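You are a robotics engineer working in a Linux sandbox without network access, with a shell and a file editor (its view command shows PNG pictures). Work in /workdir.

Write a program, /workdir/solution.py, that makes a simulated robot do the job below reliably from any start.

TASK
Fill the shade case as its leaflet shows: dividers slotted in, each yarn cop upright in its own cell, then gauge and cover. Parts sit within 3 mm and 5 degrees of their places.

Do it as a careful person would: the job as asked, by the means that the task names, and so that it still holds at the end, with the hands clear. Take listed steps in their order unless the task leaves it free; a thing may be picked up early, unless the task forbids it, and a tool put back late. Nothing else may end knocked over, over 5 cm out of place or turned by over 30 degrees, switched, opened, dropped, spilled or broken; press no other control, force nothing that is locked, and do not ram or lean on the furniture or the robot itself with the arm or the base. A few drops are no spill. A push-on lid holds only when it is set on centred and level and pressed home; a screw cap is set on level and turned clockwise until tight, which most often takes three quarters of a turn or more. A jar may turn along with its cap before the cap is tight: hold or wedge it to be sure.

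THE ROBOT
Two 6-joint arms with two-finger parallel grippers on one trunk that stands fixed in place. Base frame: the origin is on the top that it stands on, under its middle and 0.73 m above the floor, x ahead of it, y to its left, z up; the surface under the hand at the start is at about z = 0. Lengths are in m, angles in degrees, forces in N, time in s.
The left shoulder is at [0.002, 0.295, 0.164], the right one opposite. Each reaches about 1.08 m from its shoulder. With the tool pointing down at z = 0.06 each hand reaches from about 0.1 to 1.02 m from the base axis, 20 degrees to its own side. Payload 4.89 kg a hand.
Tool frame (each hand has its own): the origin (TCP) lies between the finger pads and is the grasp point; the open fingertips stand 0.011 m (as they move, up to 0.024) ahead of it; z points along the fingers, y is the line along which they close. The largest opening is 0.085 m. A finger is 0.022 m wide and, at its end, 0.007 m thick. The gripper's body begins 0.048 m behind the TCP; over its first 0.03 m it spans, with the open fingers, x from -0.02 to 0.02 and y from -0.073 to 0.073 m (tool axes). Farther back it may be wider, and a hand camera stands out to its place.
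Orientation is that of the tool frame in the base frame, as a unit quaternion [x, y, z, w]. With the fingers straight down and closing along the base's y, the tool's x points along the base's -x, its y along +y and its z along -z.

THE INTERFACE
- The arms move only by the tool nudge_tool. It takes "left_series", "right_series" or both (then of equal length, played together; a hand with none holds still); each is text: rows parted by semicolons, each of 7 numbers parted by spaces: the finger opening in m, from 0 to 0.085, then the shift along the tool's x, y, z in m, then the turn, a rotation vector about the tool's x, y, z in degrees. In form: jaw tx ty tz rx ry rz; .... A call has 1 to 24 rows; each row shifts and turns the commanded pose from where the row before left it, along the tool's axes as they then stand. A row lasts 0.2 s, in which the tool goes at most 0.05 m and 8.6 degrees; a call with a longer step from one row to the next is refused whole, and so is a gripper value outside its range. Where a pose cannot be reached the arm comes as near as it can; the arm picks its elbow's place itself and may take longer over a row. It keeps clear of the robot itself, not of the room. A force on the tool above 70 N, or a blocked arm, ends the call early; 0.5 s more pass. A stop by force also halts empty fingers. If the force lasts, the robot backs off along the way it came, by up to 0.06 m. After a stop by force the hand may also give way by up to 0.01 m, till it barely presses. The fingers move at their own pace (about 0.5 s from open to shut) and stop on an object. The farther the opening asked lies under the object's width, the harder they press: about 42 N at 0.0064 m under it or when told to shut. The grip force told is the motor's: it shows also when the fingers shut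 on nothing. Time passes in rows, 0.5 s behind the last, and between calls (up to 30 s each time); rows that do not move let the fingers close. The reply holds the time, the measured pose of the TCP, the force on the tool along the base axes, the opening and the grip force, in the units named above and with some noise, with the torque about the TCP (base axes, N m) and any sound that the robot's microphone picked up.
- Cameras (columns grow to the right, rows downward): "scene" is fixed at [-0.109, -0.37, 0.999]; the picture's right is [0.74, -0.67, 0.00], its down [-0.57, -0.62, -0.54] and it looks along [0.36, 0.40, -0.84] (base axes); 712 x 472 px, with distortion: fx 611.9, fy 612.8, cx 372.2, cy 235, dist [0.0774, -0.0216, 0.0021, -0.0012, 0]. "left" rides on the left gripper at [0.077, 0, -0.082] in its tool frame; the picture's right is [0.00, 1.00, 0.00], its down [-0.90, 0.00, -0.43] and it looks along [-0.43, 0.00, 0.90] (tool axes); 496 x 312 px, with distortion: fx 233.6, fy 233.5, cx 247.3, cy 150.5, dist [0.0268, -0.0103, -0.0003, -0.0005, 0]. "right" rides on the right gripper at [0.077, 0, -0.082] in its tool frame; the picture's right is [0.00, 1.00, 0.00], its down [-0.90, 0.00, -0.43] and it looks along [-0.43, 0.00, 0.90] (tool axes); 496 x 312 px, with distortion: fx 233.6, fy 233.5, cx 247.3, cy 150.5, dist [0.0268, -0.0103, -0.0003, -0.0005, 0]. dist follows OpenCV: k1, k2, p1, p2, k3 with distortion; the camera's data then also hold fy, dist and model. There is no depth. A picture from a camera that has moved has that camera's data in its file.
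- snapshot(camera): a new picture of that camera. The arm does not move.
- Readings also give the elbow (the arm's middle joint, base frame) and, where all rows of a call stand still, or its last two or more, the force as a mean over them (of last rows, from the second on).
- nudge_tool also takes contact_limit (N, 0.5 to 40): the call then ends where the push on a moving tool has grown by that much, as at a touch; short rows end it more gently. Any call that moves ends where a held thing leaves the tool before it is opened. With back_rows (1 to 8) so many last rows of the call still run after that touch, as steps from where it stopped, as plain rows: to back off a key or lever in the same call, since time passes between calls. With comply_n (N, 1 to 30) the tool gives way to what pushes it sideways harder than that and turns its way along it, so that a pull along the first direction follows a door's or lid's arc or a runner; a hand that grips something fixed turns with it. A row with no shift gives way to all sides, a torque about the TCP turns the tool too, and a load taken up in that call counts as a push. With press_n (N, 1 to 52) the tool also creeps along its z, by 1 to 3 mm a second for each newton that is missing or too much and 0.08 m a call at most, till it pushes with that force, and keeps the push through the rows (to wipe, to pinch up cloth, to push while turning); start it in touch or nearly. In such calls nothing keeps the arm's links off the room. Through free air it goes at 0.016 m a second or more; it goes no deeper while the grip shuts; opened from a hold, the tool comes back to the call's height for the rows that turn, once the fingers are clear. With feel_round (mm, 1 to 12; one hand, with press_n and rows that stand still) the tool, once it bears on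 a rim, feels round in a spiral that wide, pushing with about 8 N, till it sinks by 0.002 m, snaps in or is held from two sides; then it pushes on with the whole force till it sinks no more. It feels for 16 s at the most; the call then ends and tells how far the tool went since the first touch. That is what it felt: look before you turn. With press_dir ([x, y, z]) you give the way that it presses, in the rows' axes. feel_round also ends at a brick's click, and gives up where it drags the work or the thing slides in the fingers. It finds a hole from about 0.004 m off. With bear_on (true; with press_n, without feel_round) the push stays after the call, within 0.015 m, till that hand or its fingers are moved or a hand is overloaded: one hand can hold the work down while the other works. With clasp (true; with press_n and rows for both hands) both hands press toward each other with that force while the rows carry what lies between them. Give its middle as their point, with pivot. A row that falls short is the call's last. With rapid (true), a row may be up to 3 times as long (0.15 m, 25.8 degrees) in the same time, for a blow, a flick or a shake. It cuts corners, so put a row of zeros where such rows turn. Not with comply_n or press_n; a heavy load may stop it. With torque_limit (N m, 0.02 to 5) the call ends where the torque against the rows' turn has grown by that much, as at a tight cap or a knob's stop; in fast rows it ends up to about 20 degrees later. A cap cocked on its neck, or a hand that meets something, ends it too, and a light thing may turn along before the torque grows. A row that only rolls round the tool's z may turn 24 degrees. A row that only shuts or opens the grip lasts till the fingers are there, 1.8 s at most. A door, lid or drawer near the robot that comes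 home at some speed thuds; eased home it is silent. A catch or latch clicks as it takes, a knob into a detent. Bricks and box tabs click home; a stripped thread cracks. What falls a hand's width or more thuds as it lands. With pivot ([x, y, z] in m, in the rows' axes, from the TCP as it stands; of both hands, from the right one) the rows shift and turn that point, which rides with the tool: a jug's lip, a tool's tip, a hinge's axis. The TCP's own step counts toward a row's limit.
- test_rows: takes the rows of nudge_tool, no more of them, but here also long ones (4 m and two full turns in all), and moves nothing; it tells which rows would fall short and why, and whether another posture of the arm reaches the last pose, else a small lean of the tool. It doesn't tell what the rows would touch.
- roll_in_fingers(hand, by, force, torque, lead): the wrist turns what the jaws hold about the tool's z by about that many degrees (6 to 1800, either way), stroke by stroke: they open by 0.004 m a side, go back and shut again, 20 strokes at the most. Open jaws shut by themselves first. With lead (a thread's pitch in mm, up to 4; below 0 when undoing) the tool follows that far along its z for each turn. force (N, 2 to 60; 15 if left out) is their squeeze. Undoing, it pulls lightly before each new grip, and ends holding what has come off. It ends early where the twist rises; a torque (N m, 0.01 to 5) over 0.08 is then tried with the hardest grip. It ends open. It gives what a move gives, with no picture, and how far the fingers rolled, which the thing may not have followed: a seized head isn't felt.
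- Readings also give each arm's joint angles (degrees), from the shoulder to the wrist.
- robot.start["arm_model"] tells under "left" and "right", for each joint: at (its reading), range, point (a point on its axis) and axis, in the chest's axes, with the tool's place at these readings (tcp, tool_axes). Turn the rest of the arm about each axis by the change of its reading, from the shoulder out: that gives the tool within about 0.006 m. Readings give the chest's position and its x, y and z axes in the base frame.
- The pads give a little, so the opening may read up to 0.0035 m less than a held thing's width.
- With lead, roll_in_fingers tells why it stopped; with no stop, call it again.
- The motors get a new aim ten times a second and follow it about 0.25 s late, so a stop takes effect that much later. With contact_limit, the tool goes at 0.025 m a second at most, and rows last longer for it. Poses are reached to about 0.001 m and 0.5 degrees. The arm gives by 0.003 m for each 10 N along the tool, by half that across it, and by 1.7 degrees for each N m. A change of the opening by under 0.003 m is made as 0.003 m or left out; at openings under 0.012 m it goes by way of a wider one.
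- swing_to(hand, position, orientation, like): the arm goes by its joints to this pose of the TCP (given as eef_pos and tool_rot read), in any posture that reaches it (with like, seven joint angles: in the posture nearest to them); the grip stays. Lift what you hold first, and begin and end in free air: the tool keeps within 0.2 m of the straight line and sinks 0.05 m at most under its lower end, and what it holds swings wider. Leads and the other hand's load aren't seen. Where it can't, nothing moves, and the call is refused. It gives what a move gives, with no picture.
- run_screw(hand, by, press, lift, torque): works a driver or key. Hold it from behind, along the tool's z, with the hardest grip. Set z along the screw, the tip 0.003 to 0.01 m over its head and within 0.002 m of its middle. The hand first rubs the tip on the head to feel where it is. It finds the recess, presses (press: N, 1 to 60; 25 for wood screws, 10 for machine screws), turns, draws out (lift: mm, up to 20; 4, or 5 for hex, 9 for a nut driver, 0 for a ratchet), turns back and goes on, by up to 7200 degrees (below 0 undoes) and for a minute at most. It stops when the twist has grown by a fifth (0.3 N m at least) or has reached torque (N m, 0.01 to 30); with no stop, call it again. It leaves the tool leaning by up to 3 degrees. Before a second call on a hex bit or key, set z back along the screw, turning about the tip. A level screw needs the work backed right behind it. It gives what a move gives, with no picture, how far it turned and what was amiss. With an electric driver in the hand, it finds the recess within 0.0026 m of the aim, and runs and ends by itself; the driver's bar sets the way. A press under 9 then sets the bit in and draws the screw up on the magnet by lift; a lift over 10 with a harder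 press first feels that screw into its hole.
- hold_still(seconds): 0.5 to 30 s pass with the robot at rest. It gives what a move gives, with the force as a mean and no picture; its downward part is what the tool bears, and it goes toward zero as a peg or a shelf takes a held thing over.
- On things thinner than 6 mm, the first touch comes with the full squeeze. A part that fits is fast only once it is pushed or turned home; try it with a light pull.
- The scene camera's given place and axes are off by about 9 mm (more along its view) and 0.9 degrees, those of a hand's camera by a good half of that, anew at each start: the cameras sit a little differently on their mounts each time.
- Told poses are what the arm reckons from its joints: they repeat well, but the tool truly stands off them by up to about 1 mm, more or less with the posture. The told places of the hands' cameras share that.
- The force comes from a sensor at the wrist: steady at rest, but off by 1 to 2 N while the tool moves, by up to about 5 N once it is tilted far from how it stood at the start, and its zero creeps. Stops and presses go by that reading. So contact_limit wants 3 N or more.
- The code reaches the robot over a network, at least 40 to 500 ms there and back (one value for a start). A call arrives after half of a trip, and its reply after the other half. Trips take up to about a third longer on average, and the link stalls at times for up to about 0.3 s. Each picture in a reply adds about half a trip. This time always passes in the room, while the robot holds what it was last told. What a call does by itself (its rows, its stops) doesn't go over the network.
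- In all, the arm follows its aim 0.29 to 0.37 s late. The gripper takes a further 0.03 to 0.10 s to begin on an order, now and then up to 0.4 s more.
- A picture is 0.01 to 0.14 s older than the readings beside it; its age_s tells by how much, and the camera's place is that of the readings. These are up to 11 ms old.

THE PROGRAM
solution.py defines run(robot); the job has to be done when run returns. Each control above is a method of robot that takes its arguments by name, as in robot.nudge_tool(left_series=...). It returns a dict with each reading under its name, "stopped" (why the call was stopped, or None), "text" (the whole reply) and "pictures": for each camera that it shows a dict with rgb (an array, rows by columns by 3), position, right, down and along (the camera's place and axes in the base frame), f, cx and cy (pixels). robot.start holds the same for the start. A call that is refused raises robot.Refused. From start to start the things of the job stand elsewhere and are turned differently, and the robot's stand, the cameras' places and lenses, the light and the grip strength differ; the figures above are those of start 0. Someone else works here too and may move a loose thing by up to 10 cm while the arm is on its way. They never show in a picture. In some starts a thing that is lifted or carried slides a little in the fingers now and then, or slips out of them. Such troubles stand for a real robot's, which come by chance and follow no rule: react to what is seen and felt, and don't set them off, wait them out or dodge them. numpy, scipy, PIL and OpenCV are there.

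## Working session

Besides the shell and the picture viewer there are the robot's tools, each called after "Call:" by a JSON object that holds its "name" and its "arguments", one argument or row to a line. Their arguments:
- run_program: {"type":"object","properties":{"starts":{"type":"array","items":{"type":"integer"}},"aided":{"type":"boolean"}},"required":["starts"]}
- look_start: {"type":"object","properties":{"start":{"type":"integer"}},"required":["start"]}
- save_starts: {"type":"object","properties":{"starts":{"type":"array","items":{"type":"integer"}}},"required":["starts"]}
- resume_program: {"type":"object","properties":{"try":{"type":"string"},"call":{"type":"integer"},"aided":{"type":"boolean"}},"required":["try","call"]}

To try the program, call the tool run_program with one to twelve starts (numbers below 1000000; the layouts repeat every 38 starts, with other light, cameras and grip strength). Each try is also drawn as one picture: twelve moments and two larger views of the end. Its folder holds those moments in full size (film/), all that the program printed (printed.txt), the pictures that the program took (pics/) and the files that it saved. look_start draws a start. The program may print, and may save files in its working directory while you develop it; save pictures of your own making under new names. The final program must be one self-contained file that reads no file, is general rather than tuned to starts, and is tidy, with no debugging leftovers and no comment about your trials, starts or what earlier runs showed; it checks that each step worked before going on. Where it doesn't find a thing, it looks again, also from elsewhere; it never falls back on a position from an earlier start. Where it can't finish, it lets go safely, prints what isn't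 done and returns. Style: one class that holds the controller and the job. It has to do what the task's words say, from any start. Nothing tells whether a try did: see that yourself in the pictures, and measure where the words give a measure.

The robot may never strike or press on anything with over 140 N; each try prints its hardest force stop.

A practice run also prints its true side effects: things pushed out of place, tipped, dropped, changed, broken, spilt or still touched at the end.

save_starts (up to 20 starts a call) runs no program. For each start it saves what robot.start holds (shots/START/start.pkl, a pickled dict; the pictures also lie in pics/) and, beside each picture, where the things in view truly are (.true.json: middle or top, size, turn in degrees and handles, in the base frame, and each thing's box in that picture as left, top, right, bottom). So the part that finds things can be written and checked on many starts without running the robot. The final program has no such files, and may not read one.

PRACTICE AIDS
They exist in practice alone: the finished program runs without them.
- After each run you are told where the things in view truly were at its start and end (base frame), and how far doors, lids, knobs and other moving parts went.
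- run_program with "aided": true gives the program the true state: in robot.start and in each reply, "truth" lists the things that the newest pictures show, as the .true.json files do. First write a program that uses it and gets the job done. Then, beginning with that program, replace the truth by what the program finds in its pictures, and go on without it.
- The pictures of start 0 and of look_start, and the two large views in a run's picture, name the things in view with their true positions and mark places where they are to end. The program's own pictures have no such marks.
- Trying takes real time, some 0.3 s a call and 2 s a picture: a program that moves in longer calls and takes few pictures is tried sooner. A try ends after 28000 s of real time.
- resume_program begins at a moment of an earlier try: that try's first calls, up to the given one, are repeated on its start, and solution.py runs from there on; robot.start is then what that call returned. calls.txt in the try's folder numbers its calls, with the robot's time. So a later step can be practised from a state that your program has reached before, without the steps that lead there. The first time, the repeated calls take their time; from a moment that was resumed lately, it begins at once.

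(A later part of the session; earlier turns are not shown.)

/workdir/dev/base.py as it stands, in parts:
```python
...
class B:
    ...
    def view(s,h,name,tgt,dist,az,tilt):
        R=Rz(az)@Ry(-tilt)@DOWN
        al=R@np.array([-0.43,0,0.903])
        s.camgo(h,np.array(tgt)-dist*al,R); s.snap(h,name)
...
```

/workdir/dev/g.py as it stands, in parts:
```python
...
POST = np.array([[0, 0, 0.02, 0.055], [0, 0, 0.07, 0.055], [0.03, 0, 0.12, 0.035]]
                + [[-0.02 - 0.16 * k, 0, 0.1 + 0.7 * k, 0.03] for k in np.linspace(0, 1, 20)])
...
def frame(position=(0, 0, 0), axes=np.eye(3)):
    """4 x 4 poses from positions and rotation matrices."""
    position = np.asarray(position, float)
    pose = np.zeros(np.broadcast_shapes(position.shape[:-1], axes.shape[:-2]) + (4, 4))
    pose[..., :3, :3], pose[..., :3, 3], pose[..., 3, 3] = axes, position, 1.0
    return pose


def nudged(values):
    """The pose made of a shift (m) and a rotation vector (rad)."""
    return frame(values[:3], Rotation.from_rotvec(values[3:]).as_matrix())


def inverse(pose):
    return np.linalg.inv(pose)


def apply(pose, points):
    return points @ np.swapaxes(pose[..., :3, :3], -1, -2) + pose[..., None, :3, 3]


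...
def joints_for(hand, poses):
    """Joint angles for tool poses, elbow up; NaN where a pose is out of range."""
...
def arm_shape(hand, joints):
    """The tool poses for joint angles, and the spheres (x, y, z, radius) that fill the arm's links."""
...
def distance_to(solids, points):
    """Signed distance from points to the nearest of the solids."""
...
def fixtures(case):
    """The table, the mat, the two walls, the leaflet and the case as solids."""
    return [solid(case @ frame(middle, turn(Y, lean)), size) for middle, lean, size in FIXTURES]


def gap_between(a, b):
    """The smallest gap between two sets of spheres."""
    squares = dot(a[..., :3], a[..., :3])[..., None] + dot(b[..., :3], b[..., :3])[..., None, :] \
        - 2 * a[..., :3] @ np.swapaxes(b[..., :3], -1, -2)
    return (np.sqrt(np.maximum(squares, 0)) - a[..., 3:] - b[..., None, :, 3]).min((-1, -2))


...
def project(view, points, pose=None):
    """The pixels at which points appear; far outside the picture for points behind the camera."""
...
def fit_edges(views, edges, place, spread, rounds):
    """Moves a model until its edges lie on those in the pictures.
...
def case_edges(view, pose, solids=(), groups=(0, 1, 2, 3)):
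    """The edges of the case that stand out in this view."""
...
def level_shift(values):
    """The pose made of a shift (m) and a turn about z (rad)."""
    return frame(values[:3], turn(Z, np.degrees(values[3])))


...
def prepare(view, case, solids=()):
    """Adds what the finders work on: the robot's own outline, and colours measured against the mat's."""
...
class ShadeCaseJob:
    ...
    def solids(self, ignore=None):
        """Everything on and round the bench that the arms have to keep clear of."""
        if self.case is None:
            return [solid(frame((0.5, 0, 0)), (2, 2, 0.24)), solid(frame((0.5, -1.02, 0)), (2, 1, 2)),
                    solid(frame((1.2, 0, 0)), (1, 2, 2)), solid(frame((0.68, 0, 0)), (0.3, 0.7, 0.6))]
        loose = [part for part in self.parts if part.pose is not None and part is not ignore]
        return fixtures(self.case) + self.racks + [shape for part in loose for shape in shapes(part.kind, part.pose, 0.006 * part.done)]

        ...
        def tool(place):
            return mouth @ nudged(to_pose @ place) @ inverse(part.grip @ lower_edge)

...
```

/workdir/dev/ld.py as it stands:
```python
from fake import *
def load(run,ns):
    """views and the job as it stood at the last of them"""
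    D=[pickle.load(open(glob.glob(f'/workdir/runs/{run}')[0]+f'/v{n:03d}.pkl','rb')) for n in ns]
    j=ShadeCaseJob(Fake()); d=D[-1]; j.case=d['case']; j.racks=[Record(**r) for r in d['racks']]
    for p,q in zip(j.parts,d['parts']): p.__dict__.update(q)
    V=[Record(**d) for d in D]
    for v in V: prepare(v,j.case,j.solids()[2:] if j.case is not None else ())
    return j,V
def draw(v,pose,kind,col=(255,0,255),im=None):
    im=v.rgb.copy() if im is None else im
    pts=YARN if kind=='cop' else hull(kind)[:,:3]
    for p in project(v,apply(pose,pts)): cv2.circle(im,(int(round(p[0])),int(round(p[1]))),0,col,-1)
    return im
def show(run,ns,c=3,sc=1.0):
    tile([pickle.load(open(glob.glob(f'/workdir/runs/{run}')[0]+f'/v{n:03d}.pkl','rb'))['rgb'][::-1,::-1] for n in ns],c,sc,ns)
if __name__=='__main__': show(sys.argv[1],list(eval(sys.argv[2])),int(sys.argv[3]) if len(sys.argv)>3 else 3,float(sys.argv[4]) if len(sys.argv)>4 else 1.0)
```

```bash
cd /workdir; for s in 0 14; do awk '/PLAN gauge/{f=1} f' runs/017_start$s/log.txt | cut -c1-150 | head -14; done;  awk '/PLAN gauge/{f=1} f' runs/017_start9/log.txt | cut -c1-150 | head
```

```text
[631 1162s] PLAN gauge [328.1 390.9  32.2] ['right home lean0 cost2.2'] cpu0.2
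   confirm v85 gauge True sh0.65/52 moved [ 1.7 -2.4 -0. ] 
   pick right w4.8 lean-0
   grip v86 True sh0.74/23 [-0.7 -0.2 -0. ] -0.0 
      . [-6.  0.  0.  0. 12.] is [-6.4  0.1 -0.3  0.  11.7] load [ 0.7 -0.4 -0.3 -2.9  2.7]
      . [-6.   0.   0.  -1.3 10.7] is [-6.7  0.1 -0.3 -1.5 10.2] load [ 0.7 -0.2 -0.2 -2.7  2.1]
      . [-6.   0.   0.  -2.6  9.4] is [-6.5 -0.  -0.4 -2.8  8.9] load [ 0.8  0.2 -0.4 -3.4  2.9]
      . [-6.   0.   0.  -3.9  8.1] is [-6.3 -0.2 -0.6 -4.2  7.5] load [ 0.6  0.2 -0.4 -2.   1.9]
      . [-3.   0.   0.  -3.9  8.1] is [-3.5 -0.  -0.4 -3.7  8. ] load [-0.5  0.3 -0.3  1.2 -1.3]
      . [-1.9  0.   0.  -3.9  8.1] is [-2.  -0.  -0.4 -3.5  8.2] load [-0.1 -0.2 -0.1  0.6 -0.2]
      . [-0.8  0.   0.  -3.9  8.1] is [-1.5  0.8  0.4 -3.8  7.9] load [ 0.3 -0.1 -0.3 -1.   1.2]
      . [ 0.3  0.   0.  -3.9  8.1] is [-0.7  0.2 -0.2 -3.2  8.5] load [ 0.5 -0.1 -0.3 -2.1  2. ]
      . [ 1.4  0.   0.  -3.9  8.1] is [ 0.4  0.2 -0.2 -3.3  8.4] load [ 0.3 -0.  -0.2 -1.8  1.8]
      . [ 2.5  0.   0.  -3.9  8.1] is [ 0.6  0.2 -0.1 -3.3  8.8] load [-2.3 -0.5 -0.  -2.   2.7]
[645 1281s] PLAN gauge [329.3 339.8  32.1] ['right home lean0 cost2.9'] cpu0.2
   confirm v79 gauge True sh0.88/32 moved [ 4.1 -1.1 -0. ] 
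   pick right w4.8 lean0
   grip v80 True sh0.60/15 [-0.6 -0.1 -0. ] 0.0 
      . [-6.  0.  0.  0. 12.] is [-5.8  0.1 -0.1  0.  11.9] load [-0.1 -0.  -0.  -0.3  0.1]
      . [-6.   0.   0.  -1.3 10.7] is [-5.9  0.1 -0.1 -0.5 11.4] load [-0.1 -0.2  0.1  0.2 -0.5]
      . [-6.   0.   0.  -2.6  9.4] is [-5.2  0.7  0.5 -2.1  9.8] load [ 0.1 -0.2  0.1 -0.5  0.3]
      . [-6.   0.   0.  -3.9  8.1] is [-5.4  0.6  0.4 -3.4  8.5] load [ 0.   0.1  0.  -0.3  0. ]
      . [-3.   0.   0.  -3.9  8.1] is [-2.6  0.6  0.5 -3.5  8.4] load [-0.3 -0.1  0.1  0.6 -1. ]
      . [-1.9  0.   0.  -3.9  8.1] is [-1.8  0.4  0.2 -3.3  8.6] load [-0.4 -0.1  0.2  0.9 -1.1]
      . [-0.8  0.   0.  -3.9  8.1] is [-0.7  0.5  0.3 -3.1  8.8] load [ 0.1 -0.  -0.  -0.   0.2]
      . [ 0.3  0.   0.  -3.9  8.1] is [ 0.2 -0.  -0.2 -3.7  8.3] load [-0.2  1.2 -0.3 -1.   1. ]
      . [ 1.4  0.   0.  -3.9  8.1] is [ 1.1 -0.  -0.2 -3.4  8.7] load [-0.6  0.7 -0.3 -0.4  0.8]
      . [ 2.5  0.   0.  -3.9  8.1] is [ 1.2  0.   0.  -3.5  8.7] load [-2.4 -0.6 -0.3  0.1  1. ]
[748 1595s] PLAN gauge [329.7 339.4  32.1] [] cpu0.0
[750 1604s] END ['gauge', 'cover']
```

```bash
cd /workdir; awk '/PLAN gauge/{f=1} f' runs/017_start14/log.txt | cut -c1-150 | sed -n '15,42p'; for s in 0 2 4 5 14 23; do awk '/PLAN gauge/{f=1} f' runs/017_start$s/log.txt | grep -E 'slot' | cut -c1-60 | head -3 | tr '\n' ' '; echo; done; cd dev; python ld.py 017_start14 "[79,80,81]" 3 1.0
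```

```text
      . [ 3.6  0.   0.  -3.9  8.1] is [ 1.9  0.1 -0.1 -3.2  9.3] load [-4.   1.  -0.3  0.1  0.5]
      . [ 2.8  0.   0.  -3.9  0. ] is [ 2.1  0.1 -0.3 -3.2  0.9] load [-0.3 -0.  -0.  -2.6  2.1]
      . [ 2.8  0.   0.  -3.9 -1.3] is [ 2.5  0.5  0.3 -3.  -0.5] load [-1.5 -0.  -0.3 -2.9  2.4]
      . [ 2.8  0.   0.  -3.9 -2.6] is [ 2.6  0.1  0.  -3.1 -1.9] load [ 0.4  0.8  0.1 -3.4  2.8]
      . [ 2.8  0.1  0.  -3.9 -3.9] is [ 2.7  0.1  0.1 -2.9 -2.8] load [-0.1 -0.2  0.1 -3.3  2.7]
      . [ 2.8  0.1  0.  -6.9 -6.9] is [ 2.5 -0.1 -0.2 -6.  -5.9] load [ 0.4  0.2 -0.1 -3.   2.3]
      . [ 2.8  0.1  0.  -9.9 -9.9] is [ 2.3  0.2  0.1 -9.7 -9.6] load [ 0.5  0.  -0.2 -3.1  2.2]
      . [  2.8   0.1   0.  -12.9 -12.9] is [  2.5   0.3   0.2 -12.4 -12.3] load [ 0.7  0.2 -0.3 -3.   2.5]
      . [  2.8   0.1   0.  -15.9 -15.9] is [  2.4   0.2   0.1 -15.3 -15.2] load [ 0.5  0.1 -0.1 -2.8  2.5]
      . [  2.8   0.1   0.  -18.9 -18.9] is [  2.5   0.2   0.1 -17.8 -17.8] load [ 0.6  0.1 -0.5 -2.4  2.7]
      . [  2.8   0.1   0.  -21.9 -21.9] is [  2.3   0.4   0.3 -17.9 -17.9] load [ 2.2 -0.6 -0.7  1.7  6.5]
      . [  2.9   0.1  -0.  -21.9 -21.9] is [  2.1   0.3   0.2 -17.9 -17.8] load [ 1.7 -0.  -0.5  1.4  6.7]
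      . [  3.    0.1  -0.  -21.9 -21.9] is [  2.1   0.4   0.1 -18.  -17.9] load [ 2.1  0.1 -0.7  0.8  7.4]
      . [  3.1   0.1  -0.1 -21.9 -21.9] is [  1.6   0.5   0.5 -18.1 -17.9] load [-0.1 -0.8  0.9  0.6  6.6]
      . [  3.1  -0.    0.  -21.9 -21.9] is [  1.5   0.3   0.5 -18.1 -17.8] load [-0.2 -0.2  0.1  1.   6.1]
      . [  3.1  -0.    0.  -21.9 -21.9] is [  1.4   0.6   0.7 -18.4 -18. ] load [-1.4 -0.6  0.   0.4  6.9]
      . [  3.1  -0.    0.  -21.9 -21.9] is [  2.    0.3   0.2 -18.3 -18.1] load [-1.4 -0.2 -0.2  2.3  5. ]
      . [  3.1  -0.    0.  -21.9 -21.9] is [  2.2   0.1   0.  -18.4 -18.3] load [-0.5  0.  -0.2  1.1  5.9]
      . [  3.1  -0.    0.  -21.9 -21.9] is [  2.3   0.5   0.4 -18.5 -18.2] load [-0.5 -0.1 -0.9  0.9  4.6]
   slot False calls 42 [ 0.4 -2.4 13.5]
   LEVEL [ 0.  -0.  -0.5]
   grip v81 True sh0.71/14 [-1.  -0.2 -0. ] -0.0 
      . [-6.  0.  0.  0. 12.] is [-6.   0.3  0.6  0.3 12.2] load [ 0.2 -0.  -0.  -0.2  0.5]
      . [-6.   0.   0.  -1.3 10.7] is [-5.9  0.1  0.4 -1.3 10.6] load [ 0.6 -0.1  0.1 -2.   2. ]
      . [-6.   0.   0.  -2.6  9.4] is [-5.9  0.3  0.6 -2.7  9.2] load [ 0.7  0.1 -0.2 -1.8  2. ]
      . [-6.   0.   0.  -3.9  8.1] is [-6.   0.3  0.6 -4.   7.9] load [ 0.3 -0.1 -0.1 -0.9  0.8]
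      . [-3.   0.   0.  -3.9  8.1] is [-3.2  0.3  0.6 -3.9  8. ] load [ 0.3  0.2  0.1 -0.6  0.5]
      . [-1.9  0.   0.  -3.9  8.1] is [-1.9  0.3  0.5 -3.5  8.4] load [-0.   0.5  0.1  0.3 -0.3]
   slot False calls 44 [ 0.  -2.  14.7]    slot False calls 44 [ 0.5 -0.7 13.1]    slot False calls 41 [ 0.4  0.6 13.5] 
   slot False calls 45 [-1.2  0.3 13.6]    slot False calls 43 [-1.4  1.  12.8]    slot False calls 43 [-1.9  1.3 13.2] 
   slot False calls 42 [ 0.1 -0.3 14.1]    slot False calls 41 [ 0.  -0.  13.4]    slot False calls 40 [-0.   0.6 13.2] 

   slot False calls 42 [ 0.4 -2.4 13.5]    slot False calls 40 [ 0.8 -0.6 12.9] 
   slot False calls 42 [ 0.4 -0.8 13.6]    slot False calls 42 [-0.1 -0.9 12.8]    slot False calls 41 [-0.4  0.2 12.9] 
```

View /workdir/dev/v/t.png

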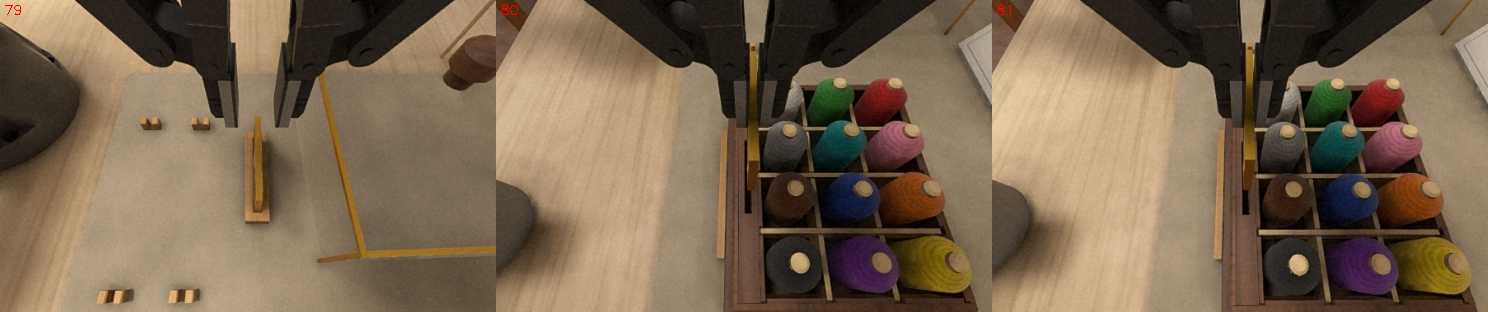

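```bash
cd /workdir; head -qn1 runs/017_start{0,2,4,5,7,9,14,15,19,23,28,33}/log.txt; cd dev; cat > t_cal.py <<'E'
from ld import *
def calviews(run):
    D=[pickle.load(open(f'/workdir/runs/{run}/v{n:03d}.pkl','rb')) for n in range(1,12)]
    V=[Record(**d) for d in D]
    for v in V: prepare(v,V[1].case,fixtures(V[1].case)[2:])
    return V
if __name__=='__main__':
    ims=[]
    for run in sys.argv[1:]:
        V=calviews(run); d=pickle.load(open(f'/workdir/runs/{run}/v012.pkl','rb')); case=d['case']; mount=inverse(d['told'])@d['pose']
        for v in V[6:9]:
            v.pose=v.told@mount; im=cv2.resize(v.rgb,None,fx=2,fy=2,interpolation=cv2.INTER_CUBIC)
            for e in case_edges(v,case):
                for q in project(v,apply(case,e[2])): cv2.circle(im,tuple(np.round((q+.5)*2-.5).astype(int).tolist()),1,(0,255,255),-1)
            ims.append(im[60:,200:800][::-1,::-1])
    cv2.imwrite('v/t.png',np.vstack([np.hstack(ims[k:k+3]) for k in range(0,len(ims),3)])[...,::-1])
E
python t_cal.py 017_start15 017_start28
```

```text
[25 53s] case [354.9  89.9  -0.4] 0.19 [array([ 1.4, -3.3, -3.4]), array([ 0.8, -2.2, -3.7])]
[25 50s] case [354.9  40.8  -0.2] -0.08 [array([2.6, 2. , 3.1]), array([-0.8,  4.3, -2.4])]
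[25 57s] case [306.1 -10.7  -0.3] -0.21 [array([-0. , -2.6, -4.2]), array([-0.1,  2.3, -2.3])]
[25 53s] case [306.6 -10.1  -0.2] -0.32 [array([ 0.5, -3.8,  6.2]), array([ 1. ,  3.7, 12.1])]
[25 50s] case [355.3  39.5  -0.1] 0.16 [array([ 0.2, -3.2,  2.6]), array([2.8, 1.4, 8.7])]
[25 58s] case [355.3  39.3  -1.7] 0.66 [array([-3. ,  0.3, -2.5]), array([-0.9,  6.2, -3.3])]
[25 55s] case [356.6  39.5   0. ] -0.85 [array([ 4.4, -0.4, -4. ]), array([ 0. , -1.5, -6.7])]
[25 52s] case [356.8  93.4   0.7] 0.43 [array([ 4. ,  5.9, -3.3]), array([1.8, 1. , 6.8])]
[26 67s] case [355.  -60.2  -0.3] -0.08 [array([ 1. , -2.9,  4.7]), array([-3.9,  1.8,  0.9])]
[25 53s] case [305.7 -10.2  -0.6] -0.08 [array([-2.8, -2.4,  0.3]), array([ 1.3, -5.5,  8.6])]
[25 52s] case [354.5  40.    0.1] 0.18 [array([ 1.8, -1.5,  1.3]), array([-1.1,  4.4, -5. ])]
[25 55s] case [354.6  39.8   0. ] -0.26 [array([-2.9, -2. , -4.8]), array([ 2.2, -3. , -2.7])]
```

View /workdir/dev/v/t.png

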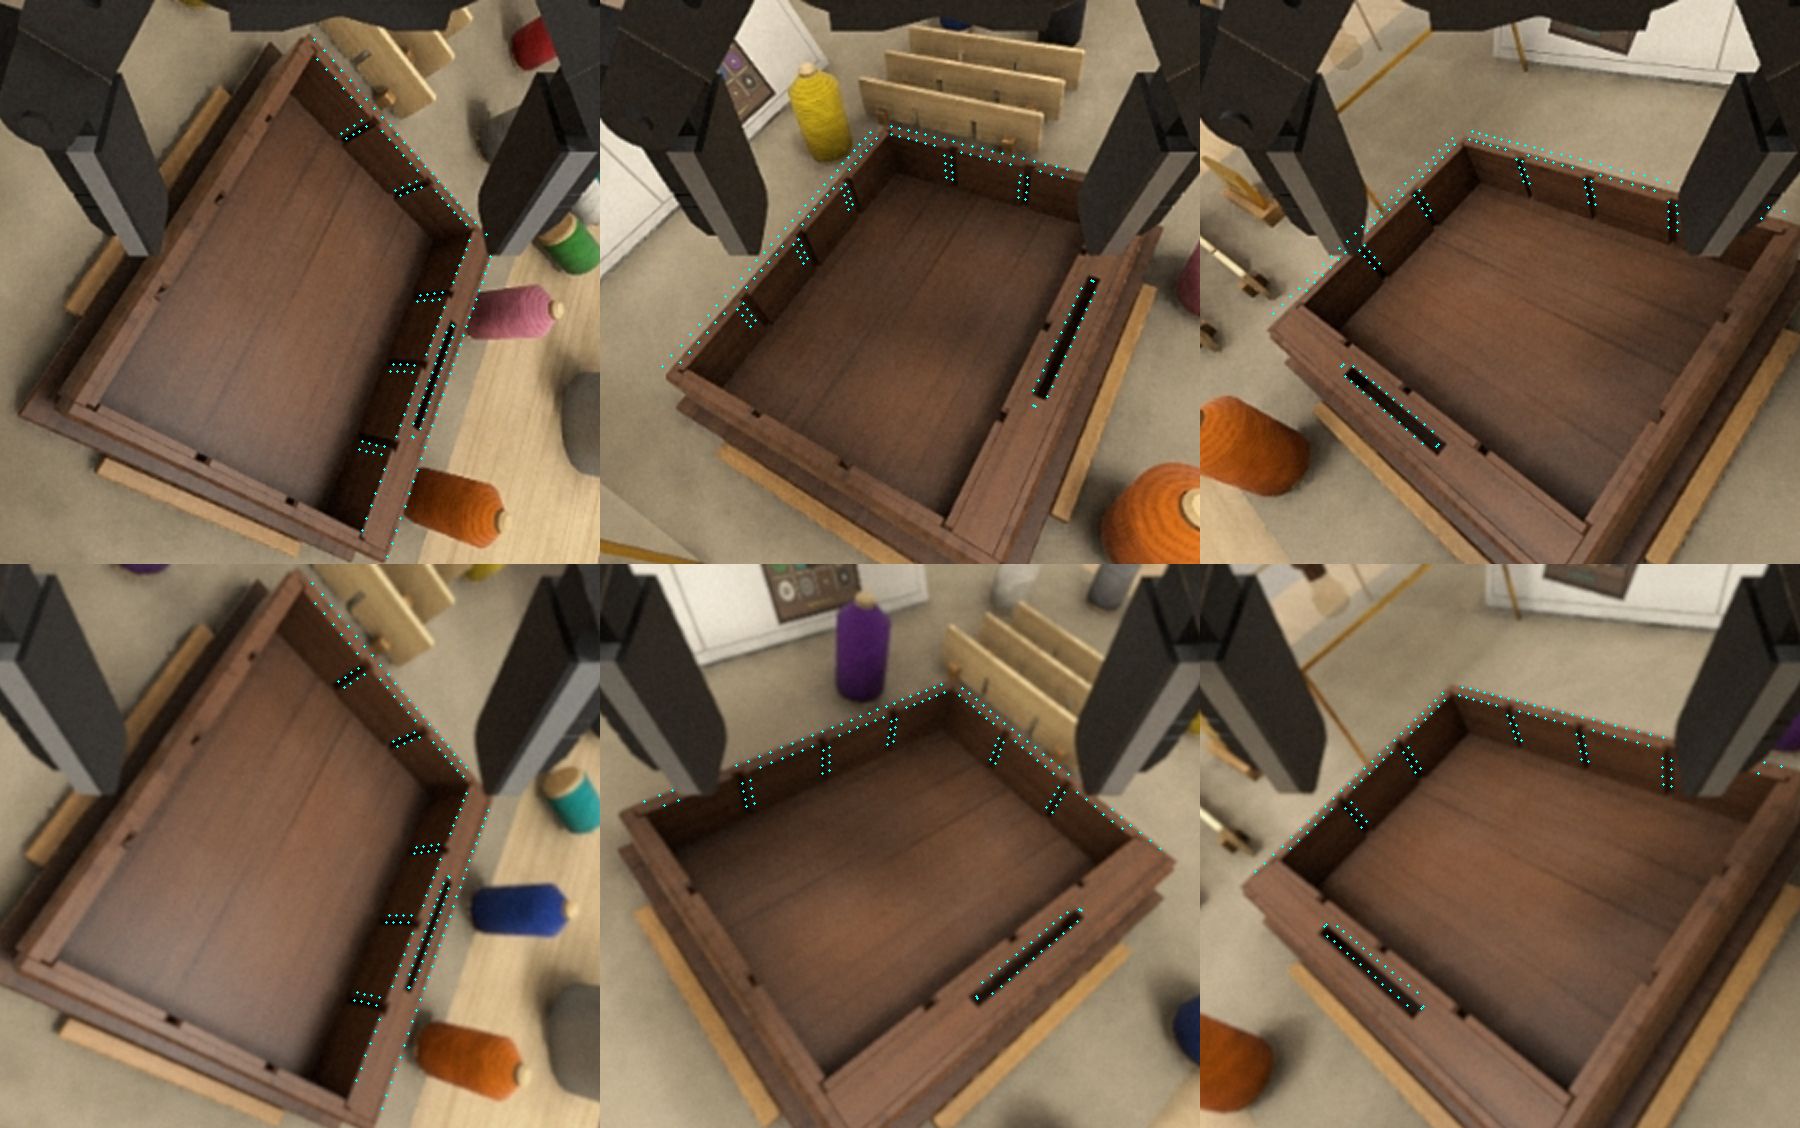

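```bash
cd /workdir/dev; cat > t_cal2.py <<'E'
from t_cal import *
rng=np.random.default_rng(0)
def fit(views,case,mount,rounds):
    def place(values,view): return case@level_shift(values), view.told@mount@nudged(values[4:10])
    spread=[0.01,0.01,0.001,0.02]+[0.005]*3+[0.01]*3
    values,met,tried=fit_edges(views,case_edges,place,spread,rounds)
    return case@level_shift(values), mount@nudged(values[4:]), met/max(tried,1)
R=((22,5),(10,4),(4,3),(0,2),(0,2),(0,1.5))
for s in [0,2,4,5,7,9,14,15,19,23,28,33]:
    V=calviews(f'017_start{s}')
    for vs in (V[1:6],V[6:11]):
        if len({v.hand for v in vs})>1: print('mixed'); continue
        out=[]; t=time.time()
        for k in range(5):
            c,m,sh=fit(vs,vs[0].case@level_shift(rng.normal(0,1,4)*[.003,.003,0,.01]*(k>0)),nudged(rng.normal(0,1,6)*([.003]*3+[.005]*3)*(k>0)),R)
            out.append(f'{sh:.2f} {c[0,3]*1e3:.1f},{c[1,3]*1e3:.1f} {m[0,3]*1e3:.1f},{m[1,3]*1e3:.1f},{m[2,3]*1e3:.1f}')
        print(s,vs[0].hand[0],' | '.join(out),f'{(time.time()-t)/5:.1f}s')
E
python t_cal2.py
```

```text
0 l 0.78 355.9,91.7 0.8,-2.2,-3.7 | 0.78 355.9,91.7 0.8,-2.3,-3.7 | 0.78 355.9,91.7 0.9,-2.3,-3.7 | 0.79 355.9,91.7 0.9,-2.2,-3.7 | 0.78 355.9,91.7 0.8,-2.1,-3.7 0.1s
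0 r 0.82 354.9,89.9 1.4,-3.3,-3.4 | 0.82 354.9,89.9 1.4,-3.3,-3.4 | 0.82 354.9,89.9 1.5,-3.3,-3.4 | 0.82 354.9,89.9 1.5,-3.3,-3.4 | 0.82 354.9,89.9 1.4,-3.3,-3.4 0.1s
2 l 0.88 355.0,39.8 -0.8,4.3,-2.4 | 0.88 355.0,39.8 -0.8,4.3,-2.4 | 0.88 355.0,39.8 -0.8,4.3,-2.4 | 0.88 355.0,39.8 -0.8,4.4,-2.4 | 0.88 355.0,39.8 -0.8,4.3,-2.4 0.1s
2 r 0.61 354.9,40.8 2.6,2.0,3.0 | 0.55 354.4,41.8 3.2,0.5,-1.2 | 0.80 355.3,40.3 1.2,4.1,6.2 | 0.80 355.3,40.3 1.2,4.1,6.2 | 0.80 355.3,40.3 1.2,4.1,6.2 0.1s
4 l 0.84 306.0,-10.5 -0.1,2.3,-2.3 | 0.84 306.0,-10.5 0.0,2.3,-2.3 | 0.84 306.0,-10.5 -0.1,2.3,-2.3 | 0.84 306.0,-10.5 -0.0,2.2,-2.3 | 0.84 306.0,-10.5 -0.1,2.3,-2.3 0.1s
4 r 0.80 306.1,-10.7 0.0,-2.6,-4.2 | 0.80 306.1,-10.7 0.0,-2.6,-4.3 | 0.80 306.1,-10.7 0.1,-2.6,-4.2 | 0.80 306.1,-10.7 -0.0,-2.6,-4.2 | 0.80 306.1,-10.7 0.0,-2.6,-4.2 0.1s
5 l 0.79 306.1,-9.6 1.0,3.7,12.1 | 0.79 306.1,-9.6 1.1,3.7,12.1 | 0.79 306.1,-9.6 1.0,3.7,12.1 | 0.79 306.1,-9.6 1.0,3.7,12.1 | 0.79 306.1,-9.6 1.0,3.7,12.1 0.1s
5 r 0.74 306.6,-10.1 0.5,-3.8,6.1 | 0.74 306.6,-10.1 0.5,-3.8,6.2 | 0.74 306.6,-10.1 0.5,-3.8,6.2 | 0.74 306.6,-10.1 0.5,-3.8,6.2 | 0.74 306.6,-10.1 0.5,-3.8,6.2 0.1s
7 l 0.85 355.3,40.0 2.8,1.4,8.7 | 0.85 355.3,40.0 2.8,1.4,8.7 | 0.85 355.3,40.0 2.8,1.4,8.7 | 0.85 355.3,40.0 2.8,1.5,8.7 | 0.85 355.3,40.0 2.8,1.4,8.7 0.1s
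7 r 0.80 355.3,39.5 0.2,-3.2,2.6 | 0.64 354.5,39.8 2.8,-4.9,-0.5 | 0.80 355.3,39.5 0.3,-3.2,2.6 | 0.80 355.3,39.5 0.1,-3.2,2.6 | 0.80 355.3,39.5 0.3,-3.2,2.6 0.1s
9 l 0.82 355.8,40.1 -0.9,6.2,-3.3 | 0.83 355.8,40.1 -0.8,6.3,-3.3 | 0.83 355.8,40.1 -0.9,6.3,-3.3 | 0.82 355.9,40.1 -0.9,6.0,-3.4 | 0.82 355.8,40.1 -0.9,6.2,-3.3 0.1s
9 r 0.74 355.3,39.3 -2.9,0.3,-2.5 | 0.46 357.8,43.4 -5.4,1.0,2.7 | 0.74 355.3,39.3 -3.0,0.3,-2.5 | 0.74 355.3,39.3 -2.9,0.3,-2.5 | 0.74 355.3,39.3 -2.8,0.2,-2.6 0.1s
14 l 0.89 354.9,40.0 0.0,-1.5,-6.7 | 0.89 354.9,40.0 0.0,-1.6,-6.7 | 0.89 354.9,40.0 0.0,-1.6,-6.7 | 0.89 354.9,40.0 -0.0,-1.5,-6.7 | 0.89 354.9,40.0 0.0,-1.6,-6.7 0.1s
14 r 0.81 356.6,39.5 4.4,-0.4,-4.0 | 0.81 356.6,39.5 4.4,-0.3,-4.0 | 0.81 356.6,39.5 4.4,-0.4,-4.0 | 0.66 357.7,40.7 5.2,-2.1,-0.4 | 0.81 356.6,39.5 4.3,-0.4,-4.0 0.1s
15 l 0.86 354.6,90.0 1.8,1.0,6.8 | 0.86 354.6,90.0 1.8,1.0,6.8 | 0.86 354.5,90.0 1.7,1.0,6.8 | 0.86 354.6,90.0 1.8,1.0,6.8 | 0.86 354.6,90.0 1.7,1.0,6.8 0.1s
15 r 0.57 356.8,93.4 4.0,5.9,-3.5 | 0.61 355.1,91.2 6.3,3.5,-5.8 | 0.58 356.9,93.5 4.2,5.8,-3.1 | 0.58 355.4,89.0 1.1,6.0,-4.5 | 0.82 354.3,89.8 4.8,4.4,-9.5 0.1s
19 l 0.88 355.0,-60.4 -3.9,1.8,0.9 | 0.88 355.0,-60.4 -3.9,1.8,0.9 | 0.88 355.0,-60.4 -3.9,1.8,0.9 | 0.88 355.0,-60.4 -3.9,1.8,0.9 | 0.88 355.0,-60.4 -4.0,1.8,0.9 0.1s
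19 r 0.79 355.0,-60.2 1.0,-2.9,4.7 | 0.78 355.0,-60.2 0.9,-2.9,4.7 | 0.78 355.0,-60.2 0.9,-2.9,4.7 | 0.79 355.0,-60.2 0.9,-2.9,4.7 | 0.79 355.0,-60.2 0.9,-2.9,4.7 0.1s
23 l 0.76 306.0,-10.0 1.3,-5.5,8.6 | 0.76 306.0,-10.0 1.4,-5.5,8.6 | 0.76 306.0,-10.0 1.3,-5.5,8.6 | 0.76 306.0,-10.0 1.3,-5.5,8.6 | 0.76 306.0,-10.0 1.4,-5.5,8.6 0.1s
23 r 0.81 305.7,-10.2 -2.8,-2.4,0.3 | 0.81 305.7,-10.2 -2.8,-2.4,0.3 | 0.81 305.7,-10.2 -2.7,-2.4,0.3 | 0.81 305.7,-10.2 -2.8,-2.4,0.3 | 0.81 305.7,-10.2 -2.8,-2.4,0.3 0.1s
28 l 0.88 355.0,39.5 -1.1,4.4,-5.0 | 0.88 355.0,39.5 -1.1,4.4,-5.0 | 0.88 355.0,39.5 -1.2,4.4,-5.0 | 0.88 355.0,39.5 -1.1,4.4,-5.0 | 0.88 355.0,39.5 -1.2,4.3,-5.0 0.1s
28 r 0.61 354.5,40.0 1.9,-1.5,1.3 | 0.56 354.0,40.2 5.7,-4.5,-1.9 | 0.77 355.3,39.7 -1.6,0.9,4.7 | 0.77 355.3,39.7 -1.5,1.0,4.7 | 0.77 355.2,39.7 -1.5,1.0,4.6 0.1s
33 l 0.84 355.4,39.9 2.2,-3.0,-2.7 | 0.84 355.4,39.9 2.2,-3.0,-2.7 | 0.84 355.4,39.9 2.2,-3.0,-2.7 | 0.84 355.4,39.9 2.2,-3.0,-2.7 | 0.83 355.4,39.9 2.2,-3.0,-2.7 0.1s
33 r 0.80 354.6,39.8 -2.9,-2.0,-4.8 | 0.80 354.6,39.8 -2.9,-2.0,-4.8 | 0.80 354.6,39.8 -3.0,-2.0,-4.8 | 0.80 354.6,39.8 -3.0,-1.9,-4.8 | 0.80 354.6,39.8 -3.0,-2.0,-4.8 0.1s
```

```bash
cd /workdir/dev; grep -A8 '^\[356' ../runs/017_start4/log.txt | cut -c1-140; grep -A4 '^\[489' ../runs/017_start9/log.txt | cut -c1-140; cat > t_fa.py <<'E'
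from ld import *
for run,n in (('017_start4',43),('017_start4',45),('017_start9',62)):
    j,(v,)=load(run,[n]); p=[p for p in j.parts if p.name==v.held][0]
    down=frame(((j.case@p.home)-(v.tool@p.grip))[:3,3]+0.02*Z)@v.tool
    q=joints_for(v.hand,down); T,L=arm_shape(v.hand,q)
    print(run,v.hand,np.degrees(q),'toolz',down[:3,2],'case',j.case[:3,3])
    sol=j.solids(p); 
    print(L[20:32]); print('d',distance_to(sol,L[20:32,:3])-L[20:32,3], 'post',[round(float(gap_between(L[k:k+1],POST)),3) for k in range(20,32)])
E
python t_fa.py; ls ../runs/017_start9/film | head -20
```

```text
[356 738s] PLAN pink cop [ 404.7 -361.    27. ] ['right home lean55 cost2.8'] cpu0.2
   confirm v42 pink cop True sh0.90/68 moved [-2.  -0.4 -0.1] err[-0.3 -0.4 -0.1] tilt90/90
   pick right w35.5 lean55
   grip v43 True sh0.85/60 [ 0.1  0.3 -0.3] 0.6 err[-0.2 -0.7  1. ] tilt1/1
   STOP 372 stopped in row 4 (right hand): the arm was blocked (forearm on something outside); the commanded pose is now the measured one
   down False [ 4.1 -5.9 18.3]
   grip v44 True sh0.83/64 [ 0.1 -0.  -0.1] 0.2 err[-0.2 -1.4  0.8] tilt1/0
   STOP 379 stopped in row 4 (right hand): the arm was blocked (forearm on something outside); the commanded pose is now the measured one
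   down False [ 3.7 -4.8 23.7]
[489 1031s] PLAN blue cop [ 257.9 -172.2   27. ] ['right home lean55 cost2.3'] cpu0.4
   confirm v61 blue cop True sh0.79/66 moved [ 1.5 -0.9 -0.1] err[ 1.4 -1.  -0.1] tilt90/90
   pick right w35.3 lean55
   grip v62 True sh0.75/61 [ 1.8 -0.1  0.5] 0.0 err[ 0.  -0.1 -2.2] tilt1/0
   STOP 504 stopped in row 4 (right hand): the arm was blocked (forearm on something outside); the commanded pose is now the measured one
017_start4 right [  48.6    28.42  142.84  224.92  105.51 -168.95] toolz [ 0.71  0.41 -0.57] case [ 0.31 -0.01 -0.  ]
[[ 0.19 -0.26  0.49  0.05]
 [ 0.2  -0.25  0.45  0.05]
 [ 0.2  -0.25  0.4   0.05]
 [ 0.21 -0.24  0.36  0.05]
 [ 0.21 -0.24  0.32  0.05]
 [ 0.22 -0.23  0.28  0.05]
 [ 0.22 -0.23  0.23  0.05]
 [ 0.22 -0.22  0.19  0.05]
 [ 0.25 -0.24  0.15  0.04]
 [ 0.22 -0.21  0.15  0.04]
 [ 0.18 -0.18  0.15  0.04]
 [ 0.15 -0.15  0.15  0.04]]
d [0.32 0.32 0.28 0.24 0.2  0.15 0.11 0.07 0.04 0.03 0.03 0.04] post [0.316, 0.309, 0.302, 0.294, 0.278, 0.256, 0.237, 0.224, 0.241, 0.2, 0.159, 0.118]
017_start4 right [ 17.51  20.81 114.36 101.17  42.4   47.44] toolz [-0.58  0.59 -0.56] case [ 0.31 -0.01 -0.  ]
[[ 0.24 -0.36  0.53  0.05]
 [ 0.26 -0.35  0.5   0.05]
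 [ 0.29 -0.34  0.47  0.05]
 [ 0.32 -0.33  0.43  0.05]
 [ 0.35 -0.32  0.4   0.05]
 [ 0.38 -0.31  0.37  0.05]
 [ 0.41 -0.3   0.34  0.05]
 [ 0.44 -0.29  0.31  0.05]
 [ 0.47 -0.31  0.28  0.04]
 [ 0.46 -0.27  0.28  0.04]
 [ 0.45 -0.23  0.28  0.04]
 [ 0.44 -0.19  0.28  0.04]]
d [0.22 0.23 0.24 0.24 0.25 0.25 0.22 0.19 0.15 0.15 0.16 0.17] post [0.42, 0.429, 0.438, 0.449, 0.454, 0.452, 0.453, 0.457, 0.484, 0.453, 0.424, 0.396]
017_start9 right [ 26.88  26.16 149.07 224.93  62.51 158.88] toolz [ 0.39  0.72 -0.57] case [ 0.36  0.04 -0.  ]
[[ 0.23 -0.33  0.5   0.05]
 [ 0.23 -0.33  0.45  0.05]
 [ 0.23 -0.32  0.41  0.05]
 [ 0.24 -0.32  0.37  0.05]
 [ 0.24 -0.32  0.32  0.05]
 [ 0.24 -0.32  0.28  0.05]
 [ 0.25 -0.32  0.24  0.05]
 [ 0.25 -0.32  0.2   0.05]
 [ 0.26 -0.34  0.15  0.04]
 [ 0.25 -0.3   0.15  0.04]
 [ 0.23 -0.26  0.15  0.04]
 [ 0.21 -0.23  0.15  0.04]]
d [0.2  0.2  0.2  0.2  0.2  0.16 0.12 0.07 0.04 0.03 0.03 0.05] post [0.388, 0.383, 0.377, 0.372, 0.354, 0.336, 0.322, 0.311, 0.332, 0.291, 0.25, 0.209]
00_0s.png
01_44s.png
02_109s.png
03_164s.png
04_261s.png
05_359s.png
06_558s.png
07_767s.png
08_952s.png
09_1116s.png
10_1374s.png
11_1604s.png
```

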